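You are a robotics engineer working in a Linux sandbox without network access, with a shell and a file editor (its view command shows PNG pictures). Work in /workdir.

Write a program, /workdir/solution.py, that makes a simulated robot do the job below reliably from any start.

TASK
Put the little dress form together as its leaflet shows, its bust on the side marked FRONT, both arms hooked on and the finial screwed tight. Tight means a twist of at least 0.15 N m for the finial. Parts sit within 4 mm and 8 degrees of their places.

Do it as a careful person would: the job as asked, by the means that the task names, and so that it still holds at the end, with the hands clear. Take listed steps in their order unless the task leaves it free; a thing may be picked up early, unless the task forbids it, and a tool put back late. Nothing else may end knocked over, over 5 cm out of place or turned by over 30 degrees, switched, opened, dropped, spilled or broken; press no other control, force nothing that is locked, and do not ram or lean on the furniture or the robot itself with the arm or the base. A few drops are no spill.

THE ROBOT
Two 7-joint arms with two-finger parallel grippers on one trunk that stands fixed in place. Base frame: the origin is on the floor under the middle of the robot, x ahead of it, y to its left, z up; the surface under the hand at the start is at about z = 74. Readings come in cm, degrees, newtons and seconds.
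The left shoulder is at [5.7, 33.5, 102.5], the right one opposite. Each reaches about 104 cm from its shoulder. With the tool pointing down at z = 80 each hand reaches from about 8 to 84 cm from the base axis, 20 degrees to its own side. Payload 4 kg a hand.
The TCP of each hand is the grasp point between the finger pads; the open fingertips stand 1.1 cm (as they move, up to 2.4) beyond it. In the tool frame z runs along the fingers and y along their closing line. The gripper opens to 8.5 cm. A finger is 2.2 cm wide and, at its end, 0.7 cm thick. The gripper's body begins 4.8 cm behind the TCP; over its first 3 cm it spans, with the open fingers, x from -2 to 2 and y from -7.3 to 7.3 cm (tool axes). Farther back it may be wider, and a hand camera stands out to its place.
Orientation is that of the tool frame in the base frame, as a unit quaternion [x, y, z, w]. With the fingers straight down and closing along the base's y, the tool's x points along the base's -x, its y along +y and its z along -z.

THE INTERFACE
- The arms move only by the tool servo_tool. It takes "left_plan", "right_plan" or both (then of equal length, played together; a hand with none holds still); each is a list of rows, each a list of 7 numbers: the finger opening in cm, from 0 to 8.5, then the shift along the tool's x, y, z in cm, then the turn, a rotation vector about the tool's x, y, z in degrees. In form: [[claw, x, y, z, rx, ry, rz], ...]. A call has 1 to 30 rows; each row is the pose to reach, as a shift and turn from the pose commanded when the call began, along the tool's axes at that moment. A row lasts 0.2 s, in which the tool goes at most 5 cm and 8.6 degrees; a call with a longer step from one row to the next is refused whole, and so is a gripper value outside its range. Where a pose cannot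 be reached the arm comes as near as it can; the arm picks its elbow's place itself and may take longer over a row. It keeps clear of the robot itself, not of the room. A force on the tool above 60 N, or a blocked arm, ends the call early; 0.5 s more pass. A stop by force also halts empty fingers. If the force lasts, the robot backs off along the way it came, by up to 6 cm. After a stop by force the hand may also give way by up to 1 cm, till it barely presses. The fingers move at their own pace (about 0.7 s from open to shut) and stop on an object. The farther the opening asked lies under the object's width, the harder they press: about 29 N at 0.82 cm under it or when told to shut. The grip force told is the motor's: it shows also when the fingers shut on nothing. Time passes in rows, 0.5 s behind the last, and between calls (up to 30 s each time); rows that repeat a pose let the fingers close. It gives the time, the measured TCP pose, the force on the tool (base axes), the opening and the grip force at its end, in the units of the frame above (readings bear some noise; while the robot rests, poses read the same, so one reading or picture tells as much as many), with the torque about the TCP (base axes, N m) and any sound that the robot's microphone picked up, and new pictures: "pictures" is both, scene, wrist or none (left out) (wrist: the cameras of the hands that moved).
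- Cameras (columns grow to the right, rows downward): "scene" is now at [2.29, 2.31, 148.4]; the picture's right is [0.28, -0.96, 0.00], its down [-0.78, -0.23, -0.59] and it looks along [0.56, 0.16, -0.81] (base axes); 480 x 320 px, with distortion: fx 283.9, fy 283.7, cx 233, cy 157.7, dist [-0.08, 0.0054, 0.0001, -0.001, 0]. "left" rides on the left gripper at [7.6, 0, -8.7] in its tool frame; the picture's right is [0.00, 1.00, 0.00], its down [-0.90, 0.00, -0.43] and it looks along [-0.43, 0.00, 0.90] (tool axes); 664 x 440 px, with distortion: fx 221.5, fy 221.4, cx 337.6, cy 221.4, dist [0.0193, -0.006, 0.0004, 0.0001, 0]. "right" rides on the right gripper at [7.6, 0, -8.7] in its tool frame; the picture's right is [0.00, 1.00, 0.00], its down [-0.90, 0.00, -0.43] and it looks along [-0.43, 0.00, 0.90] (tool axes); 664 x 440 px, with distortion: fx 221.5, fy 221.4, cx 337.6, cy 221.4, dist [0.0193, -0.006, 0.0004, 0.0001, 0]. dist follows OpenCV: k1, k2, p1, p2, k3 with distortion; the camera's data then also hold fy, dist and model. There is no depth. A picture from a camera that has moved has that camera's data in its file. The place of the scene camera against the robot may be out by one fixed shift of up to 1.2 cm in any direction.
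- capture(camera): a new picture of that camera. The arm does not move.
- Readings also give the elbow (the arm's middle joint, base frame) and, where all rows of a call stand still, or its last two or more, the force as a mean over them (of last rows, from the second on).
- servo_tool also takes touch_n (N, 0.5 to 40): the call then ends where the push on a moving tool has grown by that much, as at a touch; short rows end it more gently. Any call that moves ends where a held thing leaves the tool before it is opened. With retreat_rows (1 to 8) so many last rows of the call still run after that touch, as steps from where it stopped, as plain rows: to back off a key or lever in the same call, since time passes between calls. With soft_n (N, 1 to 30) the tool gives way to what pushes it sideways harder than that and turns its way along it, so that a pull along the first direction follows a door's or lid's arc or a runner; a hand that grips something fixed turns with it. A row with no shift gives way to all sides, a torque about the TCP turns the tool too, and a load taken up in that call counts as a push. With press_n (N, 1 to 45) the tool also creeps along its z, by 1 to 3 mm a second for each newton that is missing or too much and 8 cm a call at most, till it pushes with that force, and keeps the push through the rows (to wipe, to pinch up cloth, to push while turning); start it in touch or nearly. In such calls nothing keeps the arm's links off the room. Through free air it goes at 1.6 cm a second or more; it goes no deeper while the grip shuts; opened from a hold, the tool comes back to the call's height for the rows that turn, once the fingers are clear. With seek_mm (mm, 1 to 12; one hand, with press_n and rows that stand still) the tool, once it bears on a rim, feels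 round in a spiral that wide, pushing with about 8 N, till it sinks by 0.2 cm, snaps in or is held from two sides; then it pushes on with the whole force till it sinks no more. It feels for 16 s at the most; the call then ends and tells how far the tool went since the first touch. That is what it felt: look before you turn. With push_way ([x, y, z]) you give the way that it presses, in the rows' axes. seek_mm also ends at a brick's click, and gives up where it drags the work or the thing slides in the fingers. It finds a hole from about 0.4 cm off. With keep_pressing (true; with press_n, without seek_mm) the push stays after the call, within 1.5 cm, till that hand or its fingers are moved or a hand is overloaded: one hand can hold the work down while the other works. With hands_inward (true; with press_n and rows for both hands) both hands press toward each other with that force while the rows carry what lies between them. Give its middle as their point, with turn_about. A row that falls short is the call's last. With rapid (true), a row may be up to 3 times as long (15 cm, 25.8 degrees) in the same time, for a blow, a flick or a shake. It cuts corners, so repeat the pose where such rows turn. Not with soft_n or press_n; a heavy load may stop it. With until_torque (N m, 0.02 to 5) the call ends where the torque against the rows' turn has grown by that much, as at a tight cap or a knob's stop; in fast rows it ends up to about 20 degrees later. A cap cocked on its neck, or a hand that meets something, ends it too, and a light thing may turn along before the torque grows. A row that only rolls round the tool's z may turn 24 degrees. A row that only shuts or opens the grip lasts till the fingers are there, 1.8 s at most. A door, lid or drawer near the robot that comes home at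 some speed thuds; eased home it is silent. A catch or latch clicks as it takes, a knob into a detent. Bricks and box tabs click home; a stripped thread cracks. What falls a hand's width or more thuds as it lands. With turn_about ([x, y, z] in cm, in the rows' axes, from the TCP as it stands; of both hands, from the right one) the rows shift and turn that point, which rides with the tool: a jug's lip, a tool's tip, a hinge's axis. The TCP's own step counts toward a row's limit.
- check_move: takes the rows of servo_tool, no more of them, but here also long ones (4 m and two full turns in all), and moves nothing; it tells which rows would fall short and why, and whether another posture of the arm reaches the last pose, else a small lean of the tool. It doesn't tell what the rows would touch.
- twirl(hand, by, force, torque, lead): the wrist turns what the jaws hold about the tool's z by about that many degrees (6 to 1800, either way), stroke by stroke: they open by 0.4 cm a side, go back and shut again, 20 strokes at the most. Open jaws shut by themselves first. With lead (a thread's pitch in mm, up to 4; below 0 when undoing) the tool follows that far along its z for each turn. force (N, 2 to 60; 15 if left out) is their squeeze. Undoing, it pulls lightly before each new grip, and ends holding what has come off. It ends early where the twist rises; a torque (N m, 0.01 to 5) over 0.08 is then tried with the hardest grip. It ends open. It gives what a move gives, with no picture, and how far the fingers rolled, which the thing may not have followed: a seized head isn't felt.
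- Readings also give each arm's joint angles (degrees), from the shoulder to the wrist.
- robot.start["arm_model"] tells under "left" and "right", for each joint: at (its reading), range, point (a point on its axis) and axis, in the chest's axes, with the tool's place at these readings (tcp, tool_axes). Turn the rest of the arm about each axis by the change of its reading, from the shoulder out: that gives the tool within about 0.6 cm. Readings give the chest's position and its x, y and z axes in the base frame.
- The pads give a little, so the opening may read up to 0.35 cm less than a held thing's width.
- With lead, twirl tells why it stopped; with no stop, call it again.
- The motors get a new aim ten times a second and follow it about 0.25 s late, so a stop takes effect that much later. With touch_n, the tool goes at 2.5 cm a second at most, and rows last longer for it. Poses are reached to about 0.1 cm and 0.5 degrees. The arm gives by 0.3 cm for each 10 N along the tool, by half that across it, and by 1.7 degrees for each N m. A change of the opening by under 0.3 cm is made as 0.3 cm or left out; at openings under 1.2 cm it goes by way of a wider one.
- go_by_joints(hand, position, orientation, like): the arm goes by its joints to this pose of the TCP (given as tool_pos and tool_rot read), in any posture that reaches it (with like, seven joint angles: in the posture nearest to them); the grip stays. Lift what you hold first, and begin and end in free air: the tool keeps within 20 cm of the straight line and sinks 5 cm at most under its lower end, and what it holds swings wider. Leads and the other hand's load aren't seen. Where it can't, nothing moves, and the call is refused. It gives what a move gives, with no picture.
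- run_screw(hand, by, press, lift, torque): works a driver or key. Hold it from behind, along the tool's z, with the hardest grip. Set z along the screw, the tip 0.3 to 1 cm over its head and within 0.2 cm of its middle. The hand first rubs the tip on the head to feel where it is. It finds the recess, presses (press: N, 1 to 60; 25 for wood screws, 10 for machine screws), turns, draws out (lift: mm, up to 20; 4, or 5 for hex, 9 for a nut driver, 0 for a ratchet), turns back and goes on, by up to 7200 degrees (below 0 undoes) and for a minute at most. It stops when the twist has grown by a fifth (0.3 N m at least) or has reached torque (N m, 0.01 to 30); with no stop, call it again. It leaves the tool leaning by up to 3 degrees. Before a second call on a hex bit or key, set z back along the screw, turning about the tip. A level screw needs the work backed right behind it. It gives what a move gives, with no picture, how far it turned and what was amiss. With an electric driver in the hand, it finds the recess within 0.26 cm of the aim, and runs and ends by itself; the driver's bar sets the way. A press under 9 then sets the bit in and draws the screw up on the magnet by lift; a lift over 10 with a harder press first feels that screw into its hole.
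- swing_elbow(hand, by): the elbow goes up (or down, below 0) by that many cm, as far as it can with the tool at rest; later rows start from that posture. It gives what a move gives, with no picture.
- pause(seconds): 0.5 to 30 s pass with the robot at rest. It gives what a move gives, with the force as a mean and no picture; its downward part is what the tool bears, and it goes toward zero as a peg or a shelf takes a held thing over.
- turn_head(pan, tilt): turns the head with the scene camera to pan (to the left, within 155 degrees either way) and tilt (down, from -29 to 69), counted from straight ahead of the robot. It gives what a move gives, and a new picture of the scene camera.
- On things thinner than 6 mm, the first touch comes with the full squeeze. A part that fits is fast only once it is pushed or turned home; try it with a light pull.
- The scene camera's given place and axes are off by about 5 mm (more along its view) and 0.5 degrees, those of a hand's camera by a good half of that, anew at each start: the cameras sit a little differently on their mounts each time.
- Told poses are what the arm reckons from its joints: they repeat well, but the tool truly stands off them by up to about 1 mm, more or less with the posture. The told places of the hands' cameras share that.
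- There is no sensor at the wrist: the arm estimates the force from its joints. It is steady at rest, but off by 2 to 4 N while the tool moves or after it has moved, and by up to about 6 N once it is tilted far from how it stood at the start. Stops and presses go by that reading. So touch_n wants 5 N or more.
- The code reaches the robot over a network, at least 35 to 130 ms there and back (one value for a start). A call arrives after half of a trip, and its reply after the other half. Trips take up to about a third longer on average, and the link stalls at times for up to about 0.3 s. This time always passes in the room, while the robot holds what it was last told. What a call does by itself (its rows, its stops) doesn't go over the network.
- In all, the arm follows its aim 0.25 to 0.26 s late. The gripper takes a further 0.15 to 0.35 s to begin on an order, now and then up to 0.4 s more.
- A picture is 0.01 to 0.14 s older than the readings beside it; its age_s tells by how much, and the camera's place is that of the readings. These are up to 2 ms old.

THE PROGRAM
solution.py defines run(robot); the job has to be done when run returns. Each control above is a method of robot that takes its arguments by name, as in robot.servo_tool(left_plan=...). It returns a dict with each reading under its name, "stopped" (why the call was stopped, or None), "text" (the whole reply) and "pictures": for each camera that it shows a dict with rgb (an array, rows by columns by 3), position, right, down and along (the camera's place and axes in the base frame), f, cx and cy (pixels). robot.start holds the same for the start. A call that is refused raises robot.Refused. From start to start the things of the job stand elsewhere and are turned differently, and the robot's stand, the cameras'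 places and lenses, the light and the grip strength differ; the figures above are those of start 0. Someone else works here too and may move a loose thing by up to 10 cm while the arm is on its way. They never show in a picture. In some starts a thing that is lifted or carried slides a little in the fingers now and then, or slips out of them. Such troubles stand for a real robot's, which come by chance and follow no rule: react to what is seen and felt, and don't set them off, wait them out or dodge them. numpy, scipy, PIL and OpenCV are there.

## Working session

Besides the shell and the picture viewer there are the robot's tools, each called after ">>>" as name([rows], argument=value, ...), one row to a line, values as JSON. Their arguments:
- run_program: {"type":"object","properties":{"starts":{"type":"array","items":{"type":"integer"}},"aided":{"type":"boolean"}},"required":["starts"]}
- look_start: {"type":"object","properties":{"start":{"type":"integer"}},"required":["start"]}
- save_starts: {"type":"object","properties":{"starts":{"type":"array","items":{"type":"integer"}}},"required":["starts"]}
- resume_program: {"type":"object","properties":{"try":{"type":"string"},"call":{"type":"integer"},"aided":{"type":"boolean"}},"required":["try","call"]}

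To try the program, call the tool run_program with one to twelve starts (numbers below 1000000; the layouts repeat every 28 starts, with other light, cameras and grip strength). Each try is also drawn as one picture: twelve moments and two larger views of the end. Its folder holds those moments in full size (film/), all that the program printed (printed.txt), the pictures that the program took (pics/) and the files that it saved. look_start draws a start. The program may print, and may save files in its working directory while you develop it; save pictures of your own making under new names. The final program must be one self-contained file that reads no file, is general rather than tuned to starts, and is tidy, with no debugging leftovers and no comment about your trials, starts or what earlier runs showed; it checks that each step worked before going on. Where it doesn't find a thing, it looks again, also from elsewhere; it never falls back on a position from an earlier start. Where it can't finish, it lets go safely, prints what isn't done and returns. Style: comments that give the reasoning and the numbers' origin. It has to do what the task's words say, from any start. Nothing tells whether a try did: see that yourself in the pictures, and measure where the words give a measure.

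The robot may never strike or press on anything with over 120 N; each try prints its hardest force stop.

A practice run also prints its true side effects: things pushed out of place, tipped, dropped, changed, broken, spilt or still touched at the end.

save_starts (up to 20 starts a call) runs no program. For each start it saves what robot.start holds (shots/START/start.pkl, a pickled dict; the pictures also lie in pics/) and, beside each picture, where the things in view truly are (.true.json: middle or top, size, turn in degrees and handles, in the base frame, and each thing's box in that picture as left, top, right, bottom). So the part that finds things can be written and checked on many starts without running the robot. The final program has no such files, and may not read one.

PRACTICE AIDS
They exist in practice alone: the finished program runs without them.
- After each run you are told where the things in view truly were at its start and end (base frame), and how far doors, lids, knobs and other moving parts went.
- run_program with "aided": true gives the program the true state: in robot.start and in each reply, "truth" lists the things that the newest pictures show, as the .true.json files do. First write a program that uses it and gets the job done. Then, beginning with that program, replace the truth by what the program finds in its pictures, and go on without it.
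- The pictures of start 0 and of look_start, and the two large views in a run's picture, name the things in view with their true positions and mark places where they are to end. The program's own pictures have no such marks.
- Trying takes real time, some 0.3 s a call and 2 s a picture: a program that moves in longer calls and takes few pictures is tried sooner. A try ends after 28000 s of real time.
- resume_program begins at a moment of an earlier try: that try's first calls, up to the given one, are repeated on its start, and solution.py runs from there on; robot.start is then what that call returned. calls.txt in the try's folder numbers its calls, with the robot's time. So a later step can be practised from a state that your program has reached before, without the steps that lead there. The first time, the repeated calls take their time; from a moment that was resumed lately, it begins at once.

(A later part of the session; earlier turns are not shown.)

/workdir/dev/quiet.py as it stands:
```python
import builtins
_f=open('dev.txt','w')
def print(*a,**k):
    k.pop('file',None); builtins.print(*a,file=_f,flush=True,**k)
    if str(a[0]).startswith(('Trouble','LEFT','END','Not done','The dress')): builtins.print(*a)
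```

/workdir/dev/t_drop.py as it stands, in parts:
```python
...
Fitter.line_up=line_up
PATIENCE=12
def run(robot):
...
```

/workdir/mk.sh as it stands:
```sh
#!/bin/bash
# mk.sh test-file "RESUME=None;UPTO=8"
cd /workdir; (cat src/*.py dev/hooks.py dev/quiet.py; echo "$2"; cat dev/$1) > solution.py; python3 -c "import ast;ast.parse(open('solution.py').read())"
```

View /workdir/pics/see.png

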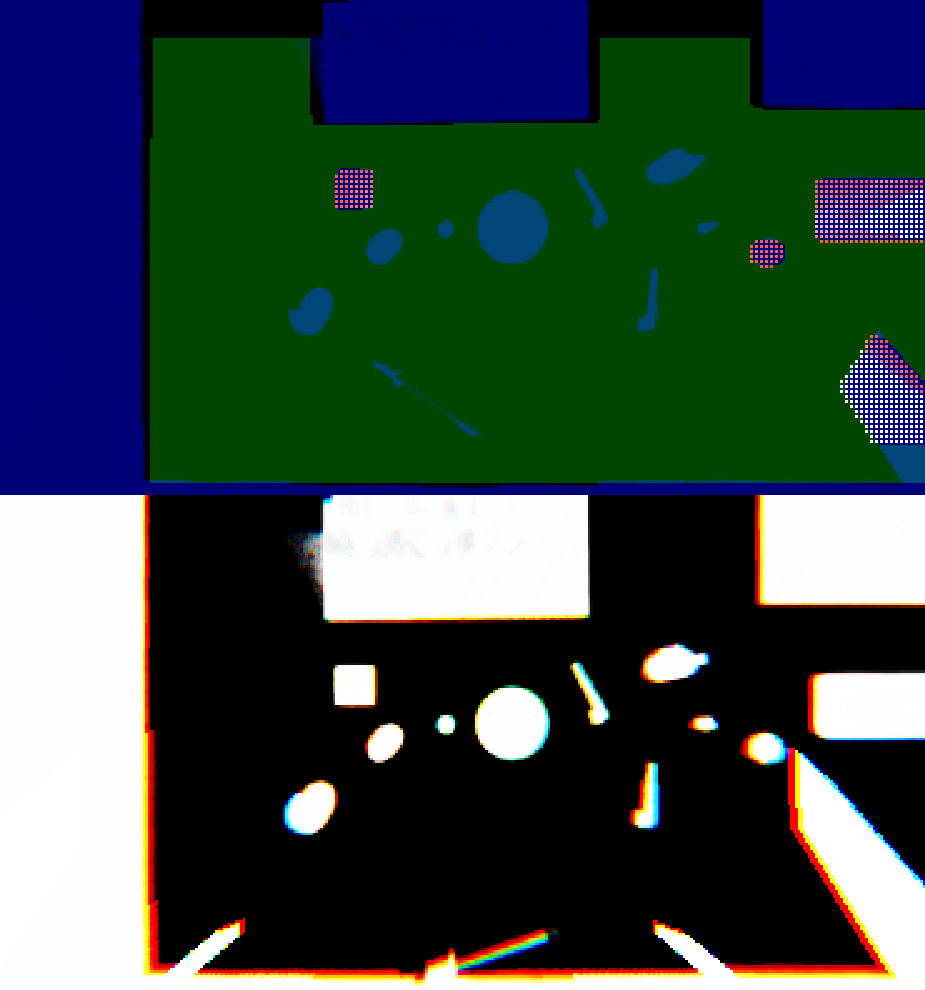

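```bash
cd /workdir; sed -i 's/^PATIENCE=12/PATIENCE=20/' dev/t_drop.py; ./mk.sh t_drop.py "RESUME=None;UPTO=8;NDROP=4"; cp -r src /tmp/src_038
```

```text
(no output)
```

>>> run_program(starts=[281,283,285,287,290,292,293,294,295,296,297,298], aided=true)

```text
start 281: the program ran to its end; ended at 1728 s after 739 calls; force stops 0; side effects: none; picture: runs/038_start281/film.png
truly, at the start (base frame, cm): square pole middle [63.4, 26.3, 75.3], turned 158.0 degrees; hip section middle [40.7, 13.4, 76.3], turned -117.0 degrees; waist section middle [52.1, 15.9, 75.3], turned -20.0 degrees; bust section middle [72.5, -13.9, 78.0], turned 97.0 degrees; padded arm middle [50.2, -10.5, 74.7], turned -93.0 degrees; padded arm middle [45.0, -16.6, 74.7], turned -89.0 degrees; neck cap middle [52.0, 7.3, 74.5], turned 171.0 degrees; finial middle [66.6, -26.6, 75.4], turned -173.0 degrees; pole holder middle [67.4, 24.2, 75.1], turned -122.0 degrees; dress form foot middle [63.5, 0.0, 75.3], turned -90.0 degrees; broken gear middle [59.5, -40.5, 74.6], turned -90.0 degrees
truly, at the end (base frame, cm): square pole middle [63.5, 0.0, 86.4], turned 177.0 degrees; hip section middle [63.5, 0.0, 83.3], turned 87.0 degrees; waist section middle [63.5, 0.0, 86.9], turned 87.0 degrees; bust section middle [63.3, 0.0, 92.2], turned -93.0 degrees; padded arm middle [63.3, -4.6, 89.5], turned -93.0 degrees; padded arm middle [63.8, 4.6, 89.5], turned 87.0 degrees; neck cap middle [63.6, 0.0, 96.7], turned 114.0 degrees; finial middle [63.5, 0.0, 98.6], turned -167.0 degrees; broken gear middle [59.5, -40.5, 74.6], turned -90.0 degrees; crank middle [66.5, -54.1, 81.7], turned -90.0 degrees; pole holder middle [67.5, 24.2, 75.1], turned -122.0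 degrees
Trouble: the pole has slipped out of the left hand.
Trouble: no longer seen in place: pole.
Trouble: the bust has slipped out of the right hand.
Trouble: the arm 2 has slipped out of the right hand.
Trouble: the cap has slipped out of the right hand.
LEFT []
END t 1728.0 cpu 511.89693915900006

start 283: the program ran to its end; ended at 2249 s after 924 calls; force stops 0; side effects: none; picture: runs/038_start283/film.png
truly, at the start (base frame, cm): square pole middle [60.6, 28.6, 75.3], turned 1.0 degrees; hip section middle [74.1, 10.9, 76.3], turned -92.0 degrees; waist section middle [48.9, 14.7, 75.3], turned 175.0 degrees; bust section middle [75.9, -28.1, 78.0], turned -66.0 degrees; padded arm middle [52.6, -9.0, 74.7], turned -87.0 degrees; padded arm middle [55.6, -18.3, 74.7], turned -89.0 degrees; neck cap middle [72.8, -6.9, 74.5], turned 91.0 degrees; finial middle [71.9, -14.6, 75.4], turned -154.0 degrees; pole holder middle [69.5, 30.0, 75.1], turned -90.0 degrees; broken gear middle [59.5, -35.5, 74.6], turned -90.0 degrees; dress form foot middle [63.5, 5.0, 75.3], turned -90.0 degrees; crank middle [66.5, -49.1, 81.7], turned -90.0 degrees; dress form leaflet middle [91.6, 9.6, 87.3], turned -92.0 degrees; drive gear middle [66.5, -50.5, 78.3], turned -90.0 degrees
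truly, at the end (base frame, cm): hip section middle [63.5, 5.0, 83.3], turned -93.0 degrees; waist section middle [63.5, 5.0, 86.9], turned -93.0 degrees; bust section middle [63.3, 5.0, 92.2], turned -93.0 degrees; padded arm middle [63.3, 0.4, 89.5], turned -93.0 degrees; padded arm middle [63.8, 9.6, 89.5], turned 87.0 degrees; neck cap middle [63.5, 4.9, 96.7], turned 87.0 degrees; finial middle [63.5, 5.0, 98.6], turned -156.0 degrees; broken gear middle [59.5, -35.5, 74.6], turned -90.0 degrees; crank middle [66.5, -49.1, 81.7], turned -90.0 degrees; pole holder middle [69.5, 30.0, 75.1], turned -90.0 degrees; drive gear middle [66.5, -50.5, 78.3], turned -90.0 degrees; winding cone middle [66.5, -59.3, 84.4], turned -90.0 degrees; thumb nut middle [66.5, -55.3, 78.7], turned -90.0 degrees; bridge plate middle [66.5, -54.1, 77.6], turned -90.0 degrees
Trouble: no longer seen in place: hip.
Trouble: the hip has slipped out of the left hand.
Trouble: the waist has slipped out of the right hand.
Trouble: the bust has slipped out of the right hand.
Trouble: no longer seen in place: bust.
Trouble: the arm 2 has slipped out of the right hand.
Trouble: no way is found to go on with the arm 2.
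Trouble: no way is found to go on with the arm 2.
Trouble: no way is found to go on with the arm 2.
Trouble: no longer seen in place: arm 2.
LEFT []
END t 2249.0 cpu 678.9773931039999

start 285: the program ran to its end; ended at 1565 s after 677 calls; force stops 0; side effects: none; picture: runs/038_start285/film.png
truly, at the start (base frame, cm): square pole middle [67.7, 37.6, 75.3], turned 140.0 degrees; hip section middle [58.7, 15.6, 76.3], turned -93.0 degrees; waist section middle [82.2, 29.5, 75.3], turned 47.0 degrees; bust section middle [74.8, -19.9, 78.0], turned -125.0 degrees; padded arm middle [47.9, 0.0, 74.7], turned -92.0 degrees; padded arm middle [61.1, -11.2, 74.7], turned -81.0 degrees; neck cap middle [41.3, 19.0, 74.5], turned 46.0 degrees; finial middle [65.4, -19.8, 75.4], turned 174.0 degrees; pole holder middle [69.5, 25.0, 75.1], turned -90.0 degrees; dress form foot middle [63.5, 0.0, 75.3], turned -90.0 degrees
truly, at the end (base frame, cm): square pole middle [63.5, 0.0, 86.4], turned -93.0 degrees; hip section middle [63.5, 0.0, 83.3], turned -92.0 degrees; waist section middle [63.5, 0.0, 86.9], turned -93.0 degrees; bust section middle [63.3, 0.0, 92.2], turned -93.0 degrees; padded arm middle [63.3, -4.7, 89.5], turned -93.0 degrees; padded arm middle [63.8, 4.6, 89.5], turned 87.0 degrees; neck cap middle [63.5, 0.0, 96.7], turned 88.0 degrees; finial middle [63.5, 0.0, 98.6], turned 165.0 degrees; broken gear middle [59.5, -40.5, 74.6], turned -90.0 degrees; crank middle [66.5, -54.2, 81.7], turned -90.0 degrees; pole holder middle [69.5, 25.0, 75.1], turned -90.0 degrees
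Trouble: the pole has slipped out of the left hand.
Trouble: the waist has slipped out of the left hand.
Trouble: the arm 1 has slipped out of the left hand.
Trouble: the arm 2 has slipped out of the right hand.
LEFT []
END t 1564.7 cpu 424.148091206

start 287: the program ran to its end; ended at 1978 s after 840 calls; force stops 0; side effects: none; picture: runs/038_start287/film.png
truly, at the start (base frame, cm): square pole middle [36.7, 3.4, 75.3], turned -36.0 degrees; hip section middle [50.2, 21.4, 76.3], turned 155.0 degrees; waist section middle [60.4, 10.2, 75.3], turned -40.0 degrees; bust section middle [73.0, -34.3, 78.0], turned 105.0 degrees; padded arm middle [68.3, -21.9, 74.7], turned -61.0 degrees; padded arm middle [52.1, -31.5, 74.7], turned -95.0 degrees; neck cap middle [63.3, 0.5, 74.5], turned -144.0 degrees; finial middle [63.5, -40.5, 75.4], turned -25.0 degrees; dress form foot middle [63.5, -10.0, 75.3], turned -90.0 degrees; pole holder middle [69.5, 15.0, 75.1], turned -90.0 degrees; broken gear middle [59.5, -50.5, 74.6], turned -90.0 degrees; dress form leaflet middle [89.9, -1.1, 87.3], turned -89.0 degrees
truly, at the end (base frame, cm): square pole middle [63.5, -10.0, 86.4], turned -3.0 degrees; hip section middle [63.5, -10.0, 83.3], turned 87.0 degrees; waist section middle [63.5, -10.0, 86.9], turned -93.0 degrees; bust section middle [63.3, -10.0, 92.2], turned -93.0 degrees; padded arm middle [63.3, -14.6, 89.5], turned -93.0 degrees; padded arm middle [63.8, -5.4, 89.5], turned 87.0 degrees; neck cap middle [63.6, -10.1, 96.7], turned -117.0 degrees; finial middle [63.5, -10.0, 98.6], turned 101.0 degrees; broken gear middle [59.5, -50.5, 74.6], turned -90.0 degrees
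Trouble: no longer seen in place: hip.
Trouble: the bust has slipped out of the right hand.
Trouble: the arm 2 has slipped out of the right hand.
Trouble: the finial has slipped out of the right hand.
Trouble: no longer seen in place: finial.
LEFT []
END t 1977.9 cpu 548.5215300059999

start 290: the program ran to its end; ended at 1894 s after 842 calls; force stops 0; side effects: none; picture: runs/038_start290/film.png
truly, at the start (base frame, cm): square pole middle [61.8, 3.5, 75.3], turned -92.0 degrees; hip section middle [45.3, -13.2, 76.3], turned -135.0 degrees; waist section middle [53.3, 17.8, 75.3], turned -18.0 degrees; bust section middle [51.5, -37.7, 78.0], turned -177.0 degrees; padded arm middle [61.4, -23.9, 74.7], turned -84.0 degrees; padded arm middle [48.4, -22.9, 74.7], turned -79.0 degrees; neck cap middle [64.2, 24.2, 74.5], turned -21.0 degrees; finial middle [71.5, -32.6, 75.4], turned 150.0 degrees; dress form foot middle [63.5, -10.0, 75.3], turned -90.0 degrees; pole holder middle [69.5, 15.0, 75.1], turned -90.0 degrees; dress form leaflet middle [87.5, -15.8, 87.3], turned -86.0 degrees; broken gear middle [59.5, -50.5, 74.6], turned -90.0 degrees
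truly, at the end (base frame, cm): square pole middle [63.5, -10.0, 86.4], turned 88.0 degrees; hip section middle [63.5, -10.1, 83.3], turned -93.0 degrees; waist section middle [63.5, -10.1, 86.9], turned -92.0 degrees; bust section middle [63.3, -10.1, 92.2], turned -93.0 degrees; padded arm middle [63.7, -5.4, 89.5], turned 87.0 degrees; padded arm middle [63.3, -14.7, 89.5], turned -93.0 degrees; neck cap middle [63.5, -10.1, 96.7], turned 8.0 degrees; finial middle [63.5, -10.0, 98.6], turned 157.0 degrees; broken gear middle [59.5, -50.5, 74.6], turned -90.0 degrees
Trouble: the pole has slipped out of the left hand.
Trouble: the pole has shifted in the fingers.
Trouble: no longer seen in place: waist.
Trouble: the waist has slipped out of the left hand.
Trouble: the bust has slipped out of the right hand.
Trouble: the arm 1 has slipped out of the left hand.
Trouble: the cap has slipped out of the left hand.
Trouble: the cap has slipped out of the left hand.
LEFT []
END t 1893.9 cpu 505.196206587

start 292: the program ran to its end; ended at 894 s after 365 calls; force stops 0; side effects: none; picture: runs/038_start292/film.png
truly, at the start (base frame, cm): square pole middle [43.4, 15.4, 75.3], turned -52.0 degrees; hip section middle [76.0, 12.6, 76.3], turned -81.0 degrees; waist section middle [74.6, -0.9, 75.3], turned -77.0 degrees; bust section middle [47.8, -1.1, 78.0], turned 110.0 degrees; padded arm middle [51.0, -12.4, 74.7], turned -66.0 degrees; padded arm middle [66.1, -15.5, 74.7], turned -84.0 degrees; neck cap middle [60.9, 13.8, 74.5], turned -131.0 degrees; finial middle [65.0, -28.1, 75.4], turned 154.0 degrees; dress form foot middle [63.5, 0.0, 75.3], turned -90.0 degrees; broken gear middle [59.5, -40.5, 74.6], turned -90.0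 degrees; pole holder middle [69.5, 25.0, 75.1], turned -90.0 degrees; dress form leaflet middle [92.4, 0.0, 87.3], turned -90.0 degrees
truly, at the end (base frame, cm): square pole middle [63.5, 0.0, 86.4], turned 90.0 degrees; hip section middle [44.0, 14.0, 76.3], turned 0.0 degrees; waist section middle [74.6, -0.9, 75.3], turned -77.0 degrees; bust section middle [47.8, -1.1, 78.0], turned 110.0 degrees; padded arm middle [51.0, -12.4, 74.7], turned -66.0 degrees; padded arm middle [66.1, -15.5, 74.7], turned -84.0 degrees; neck cap middle [58.9, 11.0, 74.5], turned -132.0 degrees; finial middle [65.0, -28.1, 75.4], turned 154.0 degrees; broken gear middle [59.5, -40.5, 74.6], turned -90.0 degrees; pole holder middle [69.5, 25.0, 75.1], turned -90.0 degrees
Trouble: the pole has slipped out of the right hand.
Trouble: the pole has slipped out of the right hand.
Trouble: the pole has shifted in the fingers.
Trouble: the hip has slipped out of the left hand.
Trouble: no longer seen in place: cap.
Trouble: no way is found to go on with the hip.
Trouble: no way is found to go on with the hip.
Trouble: no way is found to go on with the hip.
Trouble: no way is found to go on with the hip.
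Trouble: no way is found to go on with the hip.
Trouble: no way is found to go on with the hip.
Trouble: no way is found to go on with the hip.
Trouble: no way is found to go on with the hip.
Trouble: no way is found to go on with the hip.
LEFT ['hip', 'waist', 'bust', 'arm 1', 'arm 2', 'cap', 'finial']
END t 894.0 cpu 426.094009395

start 293: the program ran to its end; ended at 1780 s after 769 calls; force stops 0; side effects: none; picture: runs/038_start293/film.png
truly, at the start (base frame, cm): square pole middle [47.7, 13.3, 75.3], turned 77.0 degrees; hip section middle [79.0, 2.5, 76.3], turned -55.0 degrees; waist section middle [63.7, 5.7, 75.3], turned 81.0 degrees; bust section middle [76.6, -24.0, 78.0], turned -112.0 degrees; padded arm middle [65.6, -24.7, 74.7], turned -90.0 degrees; padded arm middle [61.8, -34.6, 74.7], turned -61.0 degrees; neck cap middle [57.7, -14.0, 74.5], turned -160.0 degrees; finial middle [71.8, -33.6, 75.4], turned -90.0 degrees; dress form foot middle [68.5, -10.0, 75.3], turned -90.0 degrees; pole holder middle [74.5, 15.0, 75.1], turned -90.0 degrees
truly, at the end (base frame, cm): square pole middle [68.5, -10.0, 86.4], turned -93.0 degrees; hip section middle [68.5, -10.0, 83.3], turned -93.0 degrees; waist section middle [68.5, -10.0, 86.9], turned 87.0 degrees; bust section middle [68.3, -10.0, 92.2], turned -94.0 degrees; padded arm middle [68.8, -5.4, 89.5], turned 86.0 degrees; padded arm middle [68.3, -14.7, 89.5], turned -94.0 degrees; neck cap middle [68.6, -10.1, 96.7], turned 85.0 degrees; finial middle [68.5, -10.0, 98.6], turned -111.0 degrees; broken gear middle [64.5, -50.5, 74.6], turned -90.0 degrees
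Trouble: the pole has slipped out of the left hand.
Trouble: the hip has slipped out of the left hand.
Trouble: the hip is not found.
Trouble: the arm 1 has slipped out of the right hand.
Trouble: the cap has slipped out of the right hand.
Trouble: no longer seen in place: cap.
LEFT []
END t 1780.2 cpu 513.964438464

start 294: the program ran to its end; ended at 1664 s after 702 calls; force stops 0; side effects: none; picture: runs/038_start294/film.png
truly, at the start (base frame, cm): square pole middle [70.8, 3.3, 75.7], turned -40.0 degrees; hip section middle [51.5, -12.9, 76.3], turned -90.0 degrees; waist section middle [53.2, 6.8, 75.3], turned -70.0 degrees; bust section middle [55.5, -39.2, 78.0], turned -24.0 degrees; padded arm middle [64.9, -21.5, 74.7], turned -121.0 degrees; padded arm middle [48.1, -27.9, 74.7], turned -128.0 degrees; neck cap middle [72.8, -2.9, 74.5], turned -167.0 degrees; finial middle [70.4, -28.4, 75.4], turned 171.0 degrees; dress form foot middle [63.5, -10.0, 75.3], turned -90.0 degrees; pole holder middle [69.5, 15.0, 75.1], turned -90.0 degrees; broken gear middle [59.5, -50.5, 74.6], turned -90.0 degrees
truly, at the end (base frame, cm): square pole middle [63.5, -10.0, 86.4], turned 87.0 degrees; hip section middle [63.5, -10.0, 83.3], turned -93.0 degrees; waist section middle [63.5, -10.0, 86.9], turned -92.0 degrees; bust section middle [63.3, -10.0, 92.2], turned -93.0 degrees; padded arm middle [63.7, -5.3, 89.5], turned 87.0 degrees; padded arm middle [63.2, -14.6, 89.5], turned -93.0 degrees; neck cap middle [63.5, -10.0, 96.7], turned -158.0 degrees; finial middle [63.5, -10.0, 98.6], turned 100.0 degrees; broken gear middle [59.5, -50.5, 74.6], turned -90.0 degrees
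Trouble: the pole has shifted in the fingers.
Trouble: the arm 1 has slipped out of the right hand.
Trouble: the arm 2 has slipped out of the left hand.
Trouble: the cap has slipped out of the left hand.
Trouble: the finial has slipped out of the right hand.
LEFT []
END t 1664.4 cpu 407.09237415200005

start 295: the program ran to its end; ended at 1620 s after 701 calls; force stops 0; side effects: none; picture: runs/038_start295/film.png
truly, at the start (base frame, cm): square pole middle [52.6, 9.3, 75.3], turned -33.0 degrees; hip section middle [76.4, -18.4, 76.3], turned 148.0 degrees; waist section middle [48.3, -13.0, 75.3], turned -110.0 degrees; bust section middle [70.2, 2.5, 78.0], turned 59.0 degrees; padded arm middle [49.7, -21.7, 74.7], turned -98.0 degrees; padded arm middle [62.9, -32.2, 74.7], turned -116.0 degrees; neck cap middle [57.6, 8.8, 74.5], turned 7.0 degrees; finial middle [71.4, -31.3, 75.4], turned -174.0 degrees; pole holder middle [69.5, 15.0, 75.1], turned -90.0 degrees; dress form foot middle [63.5, -10.0, 75.3], turned -90.0 degrees; broken gear middle [59.5, -50.5, 74.6], turned -90.0 degrees
truly, at the end (base frame, cm): square pole middle [63.6, -10.1, 86.4], turned -5.0 degrees; hip section middle [63.6, -10.1, 83.3], turned 85.0 degrees; waist section middle [63.6, -10.1, 86.9], turned -94.0 degrees; bust section middle [63.4, -10.1, 92.2], turned -95.0 degrees; padded arm middle [63.2, -14.7, 89.5], turned -95.0 degrees; padded arm middle [64.1, -5.5, 89.5], turned 85.0 degrees; neck cap middle [63.7, -10.1, 96.7], turned 53.0 degrees; finial middle [63.6, -10.1, 98.6], turned 164.0 degrees; broken gear middle [59.5, -50.5, 74.6], turned -90.0 degrees
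Trouble: the waist has slipped out of the left hand.
Trouble: the arm 1 has slipped out of the right hand.
Trouble: the arm 2 has slipped out of the right hand.
Trouble: the cap has slipped out of the right hand.
LEFT []
END t 1619.8 cpu 357.078100129

start 296: the program ran to its end; ended at 1008 s after 363 calls; force stops 0; side effects: none; picture: runs/038_start296/film.png
truly, at the start (base frame, cm): square pole middle [71.1, 9.2, 75.3], turned -77.0 degrees; hip section middle [52.2, 3.7, 76.3], turned 148.0 degrees; waist section middle [64.2, 24.7, 75.3], turned -125.0 degrees; bust section middle [79.4, -18.7, 78.0], turned 66.0 degrees; padded arm middle [52.2, -4.8, 74.7], turned -84.0 degrees; padded arm middle [55.6, -21.8, 74.7], turned -97.0 degrees; neck cap middle [56.6, 13.3, 74.5], turned 175.0 degrees; finial middle [63.0, -30.3, 75.4], turned -161.0 degrees; pole holder middle [74.5, 25.0, 75.1], turned -90.0 degrees; dress form foot middle [68.5, 0.0, 75.3], turned -90.0 degrees
truly, at the end (base frame, cm): square pole middle [68.5, 0.0, 86.4], turned 0.0 degrees; hip section middle [54.8, -3.3, 77.2], turned 18.0 degrees; waist section middle [64.2, 24.7, 75.3], turned -125.0 degrees; bust section middle [79.4, -18.7, 78.0], turned 66.0 degrees; padded arm middle [52.6, -5.1, 74.8], turned -87.0 degrees; padded arm middle [55.6, -21.8, 74.7], turned -97.0 degrees; neck cap middle [56.6, 13.3, 74.5], turned 175.0 degrees; finial middle [63.0, -30.3, 75.4], turned -161.0 degrees; broken gear middle [64.5, -40.5, 74.6], turned -90.0 degrees
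Trouble: the pole has slipped out of the left hand.
Trouble: the pole has shifted in the fingers.
Trouble: the hip has slipped out of the right hand.
Trouble: the hip is not found.
Trouble: the hip is not found.
Trouble: the hip is not found.
Trouble: the hip is not found.
Trouble: the hip is not found.
LEFT ['hip', 'waist', 'bust', 'arm 1', 'arm 2', 'cap', 'finial']
END t 1008.0 cpu 616.968097698

start 297: the program ran to its end; ended at 1638 s after 694 calls; force stops 0; side effects: none; picture: runs/038_start297/film.png
truly, at the start (base frame, cm): square pole middle [68.3, 11.8, 75.4], turned 12.0 degrees; hip section middle [47.1, -5.6, 76.3], turned 1.0 degrees; waist section middle [56.3, 2.5, 75.3], turned -149.0 degrees; bust section middle [75.7, -12.9, 78.0], turned 170.0 degrees; padded arm middle [55.6, -20.6, 74.7], turned -82.0 degrees; padded arm middle [52.5, -30.4, 74.7], turned -81.0 degrees; neck cap middle [50.3, 13.2, 74.5], turned 46.0 degrees; finial middle [72.3, -28.9, 75.4], turned 62.0 degrees; dress form foot middle [63.5, -10.0, 75.3], turned -90.0 degrees; pole holder middle [74.2, 12.8, 75.1], turned -89.0 degrees; broken gear middle [59.5, -50.5, 74.6], turned -90.0 degrees
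truly, at the end (base frame, cm): square pole middle [63.5, -10.0, 86.4], turned 87.0 degrees; hip section middle [63.5, -10.0, 83.3], turned -93.0 degrees; waist section middle [63.6, -10.0, 86.9], turned 86.0 degrees; bust section middle [63.3, -10.0, 92.2], turned -94.0 degrees; padded arm middle [63.2, -14.6, 89.5], turned -94.0 degrees; padded arm middle [63.9, -5.4, 89.5], turned 86.0 degrees; neck cap middle [63.6, -10.0, 96.7], turned 119.0 degrees; finial middle [63.5, -10.0, 98.6], turned 43.0 degrees; broken gear middle [59.5, -50.5, 74.6], turned -90.0 degrees
Trouble: the pole has slipped out of the left hand.
Trouble: the arm 1 has slipped out of the right hand.
Trouble: the arm 2 has slipped out of the left hand.
Trouble: the cap has slipped out of the left hand.
LEFT []
END t 1638.0 cpu 411.029989756

start 298: the program ran to its end; ended at 1806 s after 708 calls; force stops 0; side effects: none; picture: runs/038_start298/film.png
truly, at the start (base frame, cm): square pole middle [74.5, 24.7, 75.3], turned 65.0 degrees; hip section middle [77.0, 1.3, 76.3], turned -95.0 degrees; waist section middle [49.7, 11.2, 75.3], turned 101.0 degrees; bust section middle [72.6, -19.9, 78.0], turned 81.0 degrees; padded arm middle [50.6, -14.8, 74.7], turned -104.0 degrees; padded arm middle [58.7, -22.6, 74.7], turned -110.0 degrees; neck cap middle [68.1, 5.5, 74.5], turned 161.0 degrees; finial middle [65.6, -28.8, 75.4], turned 83.0 degrees; dress form foot middle [63.5, -5.0, 75.3], turned -90.0 degrees; pole holder middle [69.5, 20.0, 75.1], turned -90.0 degrees; broken gear middle [59.5, -45.5, 74.6], turned -90.0 degrees; dress form leaflet middle [91.9, -6.8, 87.3], turned -90.0 degrees
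truly, at the end (base frame, cm): square pole middle [58.6, -7.4, 86.4], turned -51.0 degrees; hip section middle [58.7, -7.4, 83.3], turned -143.0 degrees; waist section middle [58.6, -7.4, 86.9], turned 39.0 degrees; bust section middle [58.4, -7.3, 92.2], turned -141.0 degrees; padded arm middle [54.9, -10.5, 89.4], turned -142.0 degrees; padded arm middle [44.1, -14.0, 74.7], turned -175.0 degrees; neck cap middle [68.1, 5.5, 74.5], turned 161.0 degrees; finial middle [65.6, -28.8, 75.4], turned 83.0 degrees; broken gear middle [59.5, -45.5, 74.6], turned -90.0 degrees; dress form foot middle [58.8, -7.3, 75.3], turned -141.0 degrees
Trouble: the pole has slipped out of the left hand.
Trouble: the bust has slipped out of the right hand.
Trouble: no longer seen in place: bust.
Trouble: the fingers met something on the way down at the bust.
Trouble: the fingers met something on the way down at the bust.
Trouble: the form is no longer where it stood.
Trouble: no way is found to go on with the arm 2.
Trouble: no way is found to go on with the arm 2.
Trouble: no way is found to go on with the arm 2.
Trouble: the arm 2 has slipped out of the right hand.
Trouble: no way is found to go on with the arm 2.
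Trouble: no way is found to go on with the arm 2.
Trouble: no way is found to go on with the arm 2.
Trouble: no way is found to go on with the arm 2.
Trouble: no way is found to go on with the arm 2.
Trouble: no way is found to go on with the arm 2.
Trouble: no way is found to go on with the arm 2.
Trouble: no way is found to go on with the arm 2.
Trouble: no way is found to go on with the arm 2.
LEFT ['arm 2', 'cap', 'finial']
END t 1805.6 cpu 743.028005238
```

```bash
cd /workdir; grep -n -v "go_to\|park" runs/038_start298/dev.txt | awk '/bust has slipped/{f=1} f' | cut -c1-230 | head -120
```

```text
137:Trouble: the bust has slipped out of the right hand.
138:== state 210: bust
139:[210 t=487 cpu=268] find_lost
158:   FOUND bust [ 66.46 -11.4   76.92] tilt 80.2 yaw 99.2 | err [ 0.06  0.1  -0.28] true yaw 35.0 tilt 81 [ 0.98  0.09 -0.17]
159:[262 t=619 cpu=368] pick bust right G(w6.85 c2.0 False)
161:  [267|v60] recheck bust: sup 0.65/164 ch [ 0.04 -0.02 -0.02 -1.42 -2.84 -0.97] [ 66.46 -11.36  76.9 ] tilt 77.4 yaw 98.6 | err [ 0.06  0.14 -0.3 ] true yaw 35.0 tilt 81
162:  [267|v60] recheck finial: sup 0.00/0 ch [0. 0. 0. 0. 0. 0.] [ 65.6  -28.77  75.43] tilt 0.0 yaw -0.0 | err [0.   0.03 0.03] true yaw 83.0 tilt 0
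163:  [273|v61] in hand bust: sup 0.59/242 ch [  0.19   0.02   0.19   0.71 -22.27  -0.07] [ 66.66 -11.45  82.9 ] tilt 99.9 yaw -20.3 | err [ 0.16 -0.05 -0.4 ] true yaw 38.0 tilt 103
164:== state 273: bust
165:[273 t=671 cpu=371] put_down right <[42.2 10.2 77.9] head -60 tilt 70 cam down>
167:  [278] servo_tool stopped: stopped in row 12 (right hand): the force on the tool changed by as much as was asked; the commanded pose now lies on the row's line, as far along as the tool got {'left': array([-0.5,  0.1,  0.2]),
168:  [282|v62] recheck bust: sup 0.12/172 ch [-0.09 -0.   -0.    0.52 -0.4   1.36] [43.97  7.11 76.34] tilt 109.4 yaw 119.9 | err [ 0.47 -0.59 -0.06] true yaw -148.0 tilt 103
169:  [282|v62] recheck arm 1: sup 0.00/0 ch [0. 0. 0. 0. 0. 0.] [ 50.52 -14.85  74.83] tilt 88.0 yaw -120.8 | err [-0.08 -0.05  0.13] true yaw -104.0 tilt 88
170:Trouble: no longer seen in place: bust.
171:== state 282: bust
172:[282 t=700 cpu=373] find_lost
191:   FOUND bust [43.49  7.63 76.47] tilt 104.6 yaw -48.4 | err [-0.01 -0.07  0.07] true yaw -148.0 tilt 103 [-0.97 -0.04  0.25]
192:[330 t=824 cpu=442] pick bust right G(w2.65 c3.0 True)
194:  [335|v75] recheck bust: sup 0.87/147 ch [-0.02  0.08 -0.01 -0.18  0.86  0.02] [43.55  7.7  76.46] tilt 105.4 yaw -48.2 | err [ 0.05 -0.    0.06] true yaw -148.0 tilt 103
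195:  [335|v75] recheck arm 1: sup 0.00/0 ch [0. 0. 0. 0. 0. 0.] [ 50.52 -14.85  74.83] tilt 88.0 yaw -120.8 | err [-0.08 -0.05  0.13] true yaw -104.0 tilt 88
196:  [335|v75] recheck cap: sup 0.00/0 ch [0. 0. 0. 0. 0. 0.] [68.06  5.5  74.57] tilt 0.0 yaw -0.0 | err [-0.04 -0.    0.07] true yaw 161.0 tilt 0
197:  [338] servo_tool stopped: stopped in row 19 (right hand): the force on the tool changed by as much as was asked; the commanded pose now lies on the row's line, as far along as the tool got {'left': array([ 0.3, -0.8, -0.3]),
198:Trouble: the fingers met something on the way down at the bust.
199:== state 340: bust
200:[340 t=874 cpu=443] find_lost
219:   FOUND bust [43.51  7.63 76.46] tilt 104.2 yaw -47.5 | err [ 0.01 -0.07  0.06] true yaw -148.0 tilt 103 [-0.97 -0.05  0.25]
220:[392 t=994 cpu=541] pick bust right G(w2.65 c3.0 True)
222:  [397|v88] recheck bust: sup 0.86/147 ch [-0.02  0.07 -0.   -0.09  1.06  0.15] [43.56  7.68 76.46] tilt 105.3 yaw -47.8 | err [ 0.06 -0.02  0.06] true yaw -148.0 tilt 103
223:  [397|v88] recheck arm 1: sup 0.00/0 ch [0. 0. 0. 0. 0. 0.] [ 50.52 -14.85  74.83] tilt 88.0 yaw -120.8 | err [-0.08 -0.05  0.13] true yaw -104.0 tilt 88
224:  [397|v88] recheck cap: sup 0.00/0 ch [0. 0. 0. 0. 0. 0.] [68.06  5.5  74.57] tilt 0.0 yaw -0.0 | err [-0.04 -0.    0.07] true yaw 161.0 tilt 0
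225:  [400] servo_tool stopped: stopped in row 21 (right hand): the force on the tool changed by as much as was asked; the commanded pose now lies on the row's line, as far along as the tool got {'left': array([-0.1, -2.3,  0.8]),
226:Trouble: the fingers met something on the way down at the bust.
227:== state 402: bust
228:[402 t=1045 cpu=541] find_lost
247:   FOUND bust [43.49  7.62 76.47] tilt 104.4 yaw -47.9 | err [-0.01 -0.08  0.07] true yaw -148.0 tilt 103 [-0.97 -0.05  0.25]
248:[455 t=1167 cpu=610] pick bust right G(w2.65 c3.0 True)
250:  [460|v101] recheck bust: sup 0.79/174 ch [-0.08  0.1  -0.   -0.29 -1.59  0.55] [43.54  7.74 76.46] tilt 102.8 yaw -44.8 | err [0.04 0.04 0.06] true yaw -148.0 tilt 103
251:  [460|v101] recheck arm 1: sup 0.00/0 ch [0. 0. 0. 0. 0. 0.] [ 50.52 -14.85  74.83] tilt 88.0 yaw -120.8 | err [-0.08 -0.05  0.13] true yaw -104.0 tilt 88
252:  [460|v101] recheck cap: sup 0.00/0 ch [0. 0. 0. 0. 0. 0.] [68.06  5.5  74.57] tilt 0.0 yaw -0.0 | err [-0.04 -0.    0.07] true yaw 161.0 tilt 0
253:  [466|v102] in hand bust: sup 0.55/50 ch [-0.02 -0.02 -0.02  0.03 -0.44  0.01] [43.53  7.76 84.43] tilt 102.9 yaw -46.2 | err [-0.07  0.06  0.03] true yaw -148.0 tilt 103
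254:== state 466: bust
255:[466 t=1218 cpu=611] insert right Seat(pole 0)
258:  [476|v104] form foot: sup 0.14/268 ch [ 0.25  0.14  0.   -0.   -0.   -0.01] [63.28 -5.14 75.41] tilt 0.2 yaw -179.7 | err [4.48 2.16 0.11] true yaw -141.0 tilt 0
259:Trouble: the form is no longer where it stood.
260:== state 476: bust
261:[476 t=1237 cpu=617] put_down right <[44. 11. 77.] head -90 tilt 80 cam up>
263:  [486|v105] recheck bust: sup 0.73/174 ch [ 0.15  0.11 -0.01 -0.85  0.05 -0.3 ] [44.15  6.89 76.55] tilt 99.7 yaw -85.3 | err [0.05 0.09 0.15] true yaw 180.0 tilt 103
264:  [486|v105] recheck arm 1: sup 0.00/0 ch [0. 0. 0. 0. 0. 0.] [ 50.52 -14.85  74.83] tilt 88.0 yaw -120.8 | err [-0.08 -0.05  0.13] true yaw -104.0 tilt 88
270:== state 502: bust
271:[502 t=1298 cpu=618] pick bust right G(w2.65 c1.2 True)
273:  [507|v110] recheck bust: sup 0.74/136 ch [ 0.2  -0.03 -0.01 -0.96  0.78 -0.5 ] [44.12  6.68 76.54] tilt 100.5 yaw -81.1 | err [ 0.02 -0.12  0.14] true yaw 180.0 tilt 103
274:  [507|v110] recheck arm 1: sup 0.00/0 ch [0. 0. 0. 0. 0. 0.] [ 50.52 -14.85  74.83] tilt 88.0 yaw -120.8 | err [-0.08 -0.05  0.13] true yaw -104.0 tilt 88
275:  [513|v111] in hand bust: sup 0.80/219 ch [ 0.2   0.03 -0.06 -0.52  0.89  0.04] [44.21  6.78 84.59] tilt 101.1 yaw -81.7 | err [ 0.01 -0.02 -0.01] true yaw -180.0 tilt 103
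276:== state 513: bust
277:[513 t=1321 cpu=619] insert right Seat(pole 0)
280:  [524|v113] form foot: sup 0.91/407 ch [ 0.02 -0.22  0.02  0.01 -0.01  0.12] [58.9  -7.34 75.33] tilt 0.0 yaw 128.5 | err [ 0.1  -0.04  0.03] true yaw -141.0 tilt 0
281:  [524|v113] in hand bust: sup 0.80/294 ch [ 0.13 -0.01  0.    0.12  0.94 -0.24] [ 58.57  -7.28 104.45] tilt 0.8 yaw 128.7 | err [ 0.07 -0.08  0.05] true yaw -142.0 tilt 2
282:  [524|v113] host pole: sup 0.84/130 ch [-0.   -0.01  0.    0.01 -0.04 -0.1 ] [58.87 -7.36 86.37] tilt 0.2 yaw 129.1 | err [ 0.07 -0.06 -0.03] true yaw -51.0 tilt 0
283:  [524|v113] load bust: sup 0.83/293 ch [ 0.09  0.01  0.02 -0.    0.67 -0.33] [ 58.55  -7.27 104.47] tilt 0.6 yaw 128.6 | err [ 0.05 -0.07  0.07] true yaw -142.0 tilt 2
284:  [524] miss bust: [ 0.19  0.14 -1.8 ] [1.81 0.82]
285:  [527|v115] form foot: sup 0.92/410 ch [ 0.    0.01  0.02  0.01 -0.01 -0.24] [58.89 -7.35 75.35] tilt 0.0 yaw 128.2 | err [ 0.09 -0.05  0.05] true yaw -141.0 tilt 0
286:  [527|v115] in hand bust: sup 0.75/326 ch [ 0.07 -0.01 -0.01  0.14  0.52 -0.22] [ 58.7  -7.2 102.6] tilt 0.4 yaw 129.0 | err [ 0.1 -0.1 -0. ] true yaw -141.0 tilt 1
287:  [527|v115] host pole: sup 0.91/122 ch [ 0.01  0.   -0.   -0.01 -0.   -0.15] [58.86 -7.36 86.39] tilt 0.2 yaw 128.7 | err [ 0.06 -0.06 -0.01] true yaw -51.0 tilt 0
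288:  [527|v115] load bust: sup 0.77/324 ch [ 0.07 -0.01  0.    0.15  0.54 -0.2 ] [ 58.69  -7.2  102.6 ] tilt 0.4 yaw 129.0 | err [ 0.09 -0.1   0.  ] true yaw -141.0 tilt 1
289:  [527] miss bust: [0.02 0.06 0.09] [0.11 0.66]
290:  [531] lowered bust: 0.02 [-3.6 -2.  12.6]
291:  [536|v117] form foot: sup 0.86/651 ch [ 0.06  0.01  0.01  0.03 -0.01  0.43] [58.85 -7.31 75.36] tilt 0.1 yaw 128.6 | err [ 0.05 -0.01  0.06] true yaw -141.0 tilt 0
292:  [536|v117] host bust: sup 0.84/228 ch [ 0.   -0.03  0.01  0.01 -0.03 -0.15] [58.67 -7.08 92.24] tilt 0.2 yaw 128.9 | err [-0.03  0.02  0.04] true yaw -141.0 tilt 0
294:== state 538: arm 1
295:[538 t=1380 cpu=622] pick arm 1 left G(w1.55 c0.7 False)
298:  [546|v118] recheck arm 1: sup 0.96/147 ch [ 0.03  0.06 -0.    0.39 -0.19  0.09] [ 50.48 -14.9   74.83] tilt 87.8 yaw -121.3 | err [-0.12 -0.1   0.13] true yaw -104.0 tilt 88
299:  [552|v119] in hand arm 1: sup 0.89/157 ch [ 0.   -0.01 -0.01 -0.13 -0.11 -0.07] [ 50.52 -14.95  79.82] tilt 87.8 yaw -121.6 | err [-0.08 -0.05  0.12] true yaw -104.0 tilt 88
300:== state 552: arm 1
301:[552 t=1413 cpu=623] hand_over left <[49. 14. 85.] head -90 tilt 40 cam up> G(w1.8 c0.2 True)
304:  [562|v121] in hand arm 1: sup 0.92/206 ch [-0.04 -0.01 -0.03 -0.13 -0.32 -0.57] [48.14 12.16 84.08] tilt 34.4 yaw -98.4 | err [ 0.04 -0.04  0.08] true yaw -17.0 tilt 34
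305:  [571|v123] in hand arm 1: sup 0.94/145 ch [-0.01 -0.   -0.02 -0.15  0.2  -0.28] [48.13 12.18 84.07] tilt 34.2 yaw -98.7 | err [ 0.03 -0.02 -0.03] true yaw -17.0 tilt 34
307:== state 572: arm 1
308:[572 t=1445 cpu=624] insert right Seat(bust 0)
311:  [581|v125] form foot: sup 0.77/587 ch [-0.    0.07  0.    0.02 -0.01  0.33] [58.79 -7.35 75.36] tilt 0.1 yaw 129.0 | err [-0.01 -0.05  0.06] true yaw -141.0 tilt 0
312:  [581|v125] in hand arm 1: sup 0.83/137 ch [ 0.05  0.    0.    0.06 -0.23 -0.01] [ 54.98 -10.4   93.45] tilt 0.5 yaw 129.0 | err [-0.02 -0.1   0.05] true yaw -142.0 tilt 0
313:  [581|v125] host bust: sup 0.68/248 ch [-0.   -0.   -0.   -0.03 -0.01 -0.19] [58.63 -7.12 92.23] tilt 0.2 yaw 129.1 | err [-0.07 -0.02  0.03] true yaw -141.0 tilt 0
314:  [581|v125] load arm 1: sup 0.82/136 ch [ 0.05  0.    0.01  0.05 -0.33 -0.01] [ 54.97 -10.4   93.45] tilt 0.6 yaw 129.0 | err [-0.03 -0.1   0.05] true yaw -142.0 tilt 0
315:  [581] miss arm 1: [ 0.03  0.01 -1.75] [1.75 0.52]
316:  [584|v127] form foot: sup 0.75/607 ch [-0.01  0.   -0.    0.01 -0.01  0.1 ] [58.8  -7.36 75.36] tilt 0.1 yaw 129.1 | err [ 0.   -0.06  0.06] true yaw -141.0 tilt 0
317:  [584|v127] in hand arm 1: sup 0.89/120 ch [ 0.   -0.   -0.01 -0.01 -0.08 -0.01] [ 55.09 -10.37  91.73] tilt 0.1 yaw 128.8 | err [-0.01 -0.07  0.03] true yaw -142.0 tilt 0
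318:  [584|v127] host bust: sup 0.65/262 ch [-0.01 -0.   -0.   -0.04 -0.03  0.18] [58.64 -7.13 92.23] tilt 0.1 yaw 129.3 | err [-0.06 -0.03  0.03] true yaw -141.0 tilt 0
319:  [584|v127] load arm 1: sup 0.89/120 ch [ 0.   -0.   -0.01 -0.03 -0.17 -0.01] [ 55.08 -10.37  91.74] tilt 0.1 yaw 128.8 | err [-0.02 -0.07  0.04] true yaw -142.0 tilt 0
320:  [584] miss arm 1: [-0.03 -0.03 -0.05] [0.07 0.54]
321:  [586] lowered arm 1: -0.11 [-4.1 -2.1 11.8]
322:  [591|v129] form foot: sup 0.61/754 ch [ 0.03  0.31 -0.02 -0.03  0.   -0.91] [58.54 -7.53 75.35] tilt 0.1 yaw 128.2 | err [-0.26 -0.23  0.05] true yaw -141.0 tilt 0
323:  [591|v129] host arm 1: sup 0.57/120 ch [-0.02 -0.02 -0.01 -0.04  0.01  0.19] [ 54.76 -10.53  89.59] tilt 0.1 yaw 128.6 | err [-0.14 -0.03  0.19] true yaw -142.0 tilt 3
325:== state 593: arm 2
326:[593 t=1492 cpu=643] pick arm 2 right G(w1.6433592495330518 c0.0 False)
328:  [598|v130] recheck arm 2: sup 0.92/136 ch [-0.04 -0.02  0.    0.17  0.1   0.11] [ 58.72 -22.64  74.81] tilt 87.8 yaw -127.7 | err [ 0.02 -0.04  0.11] true yaw -110.0 tilt 88
329:  [604|v131] in hand arm 2: sup 0.76/98 ch [-0.11 -0.02  0.02 -4.01  0.74  0.07] [ 58.73 -22.66  79.92] tilt 88.5 yaw -119.0 | err [ 0.03 -0.06  0.12] true yaw -105.0 tilt 88
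330:== state 604: arm 2
331:Trouble: no way is found to go on with the arm 2.
332:== state 604: arm 2
333:Trouble: no way is found to go on with the arm 2.
334:== state 604: arm 2
335:Trouble: no way is found to go on with the arm 2.
336:[604 t=1528 cpu=644] put_down right <[43.2 -9.7 74.8] head 113 tilt 92 cam down>
338:   DROP arm 2 from [ 49.88 -19.45  87.93]
339:  [606] TEXT heard: thud
340:Trouble: the arm 2 has slipped out of the right hand.
341:== state 609: arm 2
342:[609 t=1538 cpu=645] find_lost
356:   FOUND arm 2 [ 48.55 -23.64  74.78] tilt 88.0 yaw -79.9 | err [-0.05 -0.04  0.08] true yaw 83.0 tilt 88 [-0.99 -0.11 -0.03]
357:[639 t=1597 cpu=695] pick arm 2 right G(w1.7057490692263093 c0.0 False)
359:  [644|v140] recheck arm 2: sup 0.92/143 ch [-0.1  -0.01  0.   -0.04  0.06 -0.02] [ 48.65 -23.65  74.78] tilt 88.1 yaw -80.5 | err [ 0.05 -0.05  0.08] true yaw 83.0 tilt 88
360:  [644|v140] recheck finial: sup 0.00/0 ch [0. 0. 0. 0. 0. 0.] [ 65.6  -28.77  75.43] tilt 0.0 yaw -0.0 | err [0.   0.03 0.03] true yaw 83.0 tilt 0
361:  [650|v141] in hand arm 2: sup 0.89/159 ch [ 0.    0.05  0.08 -5.59 -0.04  0.08] [ 48.54 -23.56  79.79] tilt 87.9 yaw -84.3 | err [ 0.04  0.04 -0.01] true yaw 77.0 tilt 88
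362:== state 650: arm 2
363:Trouble: no way is found to go on with the arm 2.
364:== state 650: arm 2
365:Trouble: no way is found to go on with the arm 2.
366:== state 650: arm 2
367:Trouble: no way is found to go on with the arm 2.
368:[650 t=1648 cpu=696] put_down right <[ 45.4 -18.1  74.8] head -83 tilt 92 cam up>
370:  [661|v142] recheck arm 2: sup 0.94/142 ch [ 0.03  0.06  0.01 -0.4   0.13 -1.18] [ 44.13 -13.96  74.78] tilt 88.2 yaw 19.9 | err [0.03 0.04 0.08] true yaw -175.0 tilt 88
```

```bash
cd /workdir; grep -n -v "go_to\|park" runs/038_start292/dev.txt | awk '/DROP hip/{f=1} f' | cut -c1-230 | head -70; echo; grep -n -v "go_to\|park" runs/038_start283/dev.txt | awk '/DROP arm 2/{f=1} f' | cut -c1-230 | head -40
```

```text
324:   DROP arm 2 from [50.23  2.41 80.37]
325:  [587] TEXT heard: thud
326:Trouble: the arm 2 has slipped out of the right hand.
327:== state 590: arm 2
328:[590 t=1475 cpu=586] find_lost
342:   FOUND arm 2 [48.2   0.9  75.36] tilt 88.3 yaw 34.8 | err [ 0.1  -0.    0.06] true yaw -150.0 tilt 88 [ 0.49  0.87 -0.03]
343:[623 t=1531 cpu=622] pick arm 2 left G(w1.6067359042671743 c0.0 False)
345:  [628|v135] recheck arm 2: sup 0.97/131 ch [-0.03  0.08 -0.   -1.2   0.03  0.03] [48.15  0.82 75.36] tilt 88.3 yaw 34.8 | err [ 0.05 -0.08  0.06] true yaw -150.0 tilt 88
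346:  [634|v136] in hand arm 2: sup 0.77/143 ch [-0.03 -0.   -0.03 -3.49 -0.27 -0.64] [48.19  0.79 80.64] tilt 88.4 yaw 31.0 | err [ 0.09 -0.11 -0.06] true yaw -156.0 tilt 88
347:== state 634: arm 2
348:Trouble: no way is found to go on with the arm 2.
349:== state 634: arm 2
350:Trouble: no way is found to go on with the arm 2.
351:== state 634: arm 2
352:Trouble: no way is found to go on with the arm 2.
353:[634 t=1583 cpu=629] put_down left <[ 46.4 -17.5  76.3] head 62 tilt 92 cam down>
356:  [643|v137] recheck arm 2: sup 0.16/133 ch [ 0.04 -0.18  0.    0.03  0.21  0.44] [ 44.37 -21.25  75.28] tilt 88.6 yaw -27.1 | err [-0.73  0.35  0.58] true yaw 145.0 tilt 88
357:Trouble: no longer seen in place: arm 2.
358:== state 643: arm 2
359:[643 t=1606 cpu=629] find_lost
373:   FOUND arm 2 [ 45.17 -21.7   74.81] tilt 88.1 yaw 129.2 | err [ 0.07 -0.1   0.11] true yaw 145.0 tilt 88 [ 0.99 -0.12 -0.03]
374:[676 t=1667 cpu=664] pick arm 2 right G(w1.55 c0.0 False)
376:  [681|v146] recheck arm 2: sup 0.90/134 ch [ 0.07 -0.02  0.01 -0.   -0.11 -0.08] [ 45.22 -21.65  74.81] tilt 88.0 yaw 128.2 | err [ 0.12 -0.05  0.11] true yaw 145.0 tilt 88
377:  [687|v147] in hand arm 2: sup 0.91/91 ch [-0.11 -0.   -0.02 -0.46  0.98  0.01] [ 45.2  -21.71  79.92] tilt 89.2 yaw 137.9 | err [-0.   -0.11  0.22] true yaw 145.0 tilt 88
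378:== state 687: arm 2
379:[687 t=1718 cpu=665] hand_over right <[49. 14. 85.] head 90 tilt 40 cam down> G(w1.8 c0.0 True)
382:  [695|v149] in hand arm 2: sup 0.90/149 ch [ 0.14  0.01  0.05 -0.11 -0.21 -1.43] [49.86 15.42 83.66] tilt 61.0 yaw 89.5 | err [0.06 0.02 0.06] true yaw 147.0 tilt 61
383:  [704|v151] in hand arm 2: sup 0.85/181 ch [-0.02 -0.03 -0.01 -0.22 -0.19  1.38] [49.85 15.44 83.58] tilt 60.9 yaw 91.0 | err [0.05 0.04 0.08] true yaw 147.0 tilt 61
385:== state 706: arm 2
386:[706 t=1748 cpu=666] insert left Seat(bust 180)
389:  [714|v153] form foot: sup 0.78/607 ch [ 0.   -0.06  0.02 -0.02  0.   -0.08] [63.59  4.96 75.43] tilt 0.1 yaw -179.7 | err [ 0.09 -0.04  0.13] true yaw -90.0 tilt 0
390:  [714|v153] in hand arm 2: sup 0.91/156 ch [-0.    0.   -0.05  0.21 -0.43  0.07] [63.48  9.81 93.43] tilt 0.4 yaw 0.6 | err [-0.02  0.01  0.03] true yaw 89.0 tilt 0
391:  [714|v153] host bust: sup 0.76/269 ch [ 0.01  0.    0.01 -0.04 -0.03 -0.24] [63.29  5.   92.27] tilt 0.0 yaw 179.9 | err [-0.01  0.    0.07] true yaw -89.0 tilt 1
392:  [714|v153] load arm 2: sup 0.91/158 ch [-0.    0.   -0.03  0.19 -0.5   0.08] [63.49  9.81 93.44] tilt 0.4 yaw 0.6 | err [-0.01  0.01  0.04] true yaw 89.0 tilt 0
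393:  [714] miss arm 2: [ 0.04  0.05 -1.72] [1.72 0.79]
394:  [717|v155] form foot: sup 0.79/623 ch [ 0.02 -0.04  0.01 -0.02  0.   -0.02] [63.57  5.   75.43] tilt 0.1 yaw -179.7 | err [ 0.07 -0.    0.13] true yaw -90.0 tilt 0
395:  [717|v155] in hand arm 2: sup 0.91/146 ch [ 0.03 -0.01  0.03 -0.05  0.08  0.05] [63.61  9.94 91.72] tilt 0.2 yaw -0.4 | err [0.01 0.04 0.02] true yaw 88.0 tilt 0
396:  [717|v155] host bust: sup 0.77/275 ch [ 0.01 -0.    0.   -0.03  0.01  0.02] [63.26  5.04 92.28] tilt 0.1 yaw 179.9 | err [-0.04  0.04  0.08] true yaw -89.0 tilt 1
397:  [717|v155] load arm 2: sup 0.91/146 ch [ 0.04 -0.01  0.03 -0.09  0.04  0.05] [63.61  9.94 91.72] tilt 0.3 yaw -0.4 | err [0.01 0.04 0.02] true yaw 88.0 tilt 0
398:  [717] miss arm 2: [-0.07 -0.05  0.01] [0.08 0.37]
```

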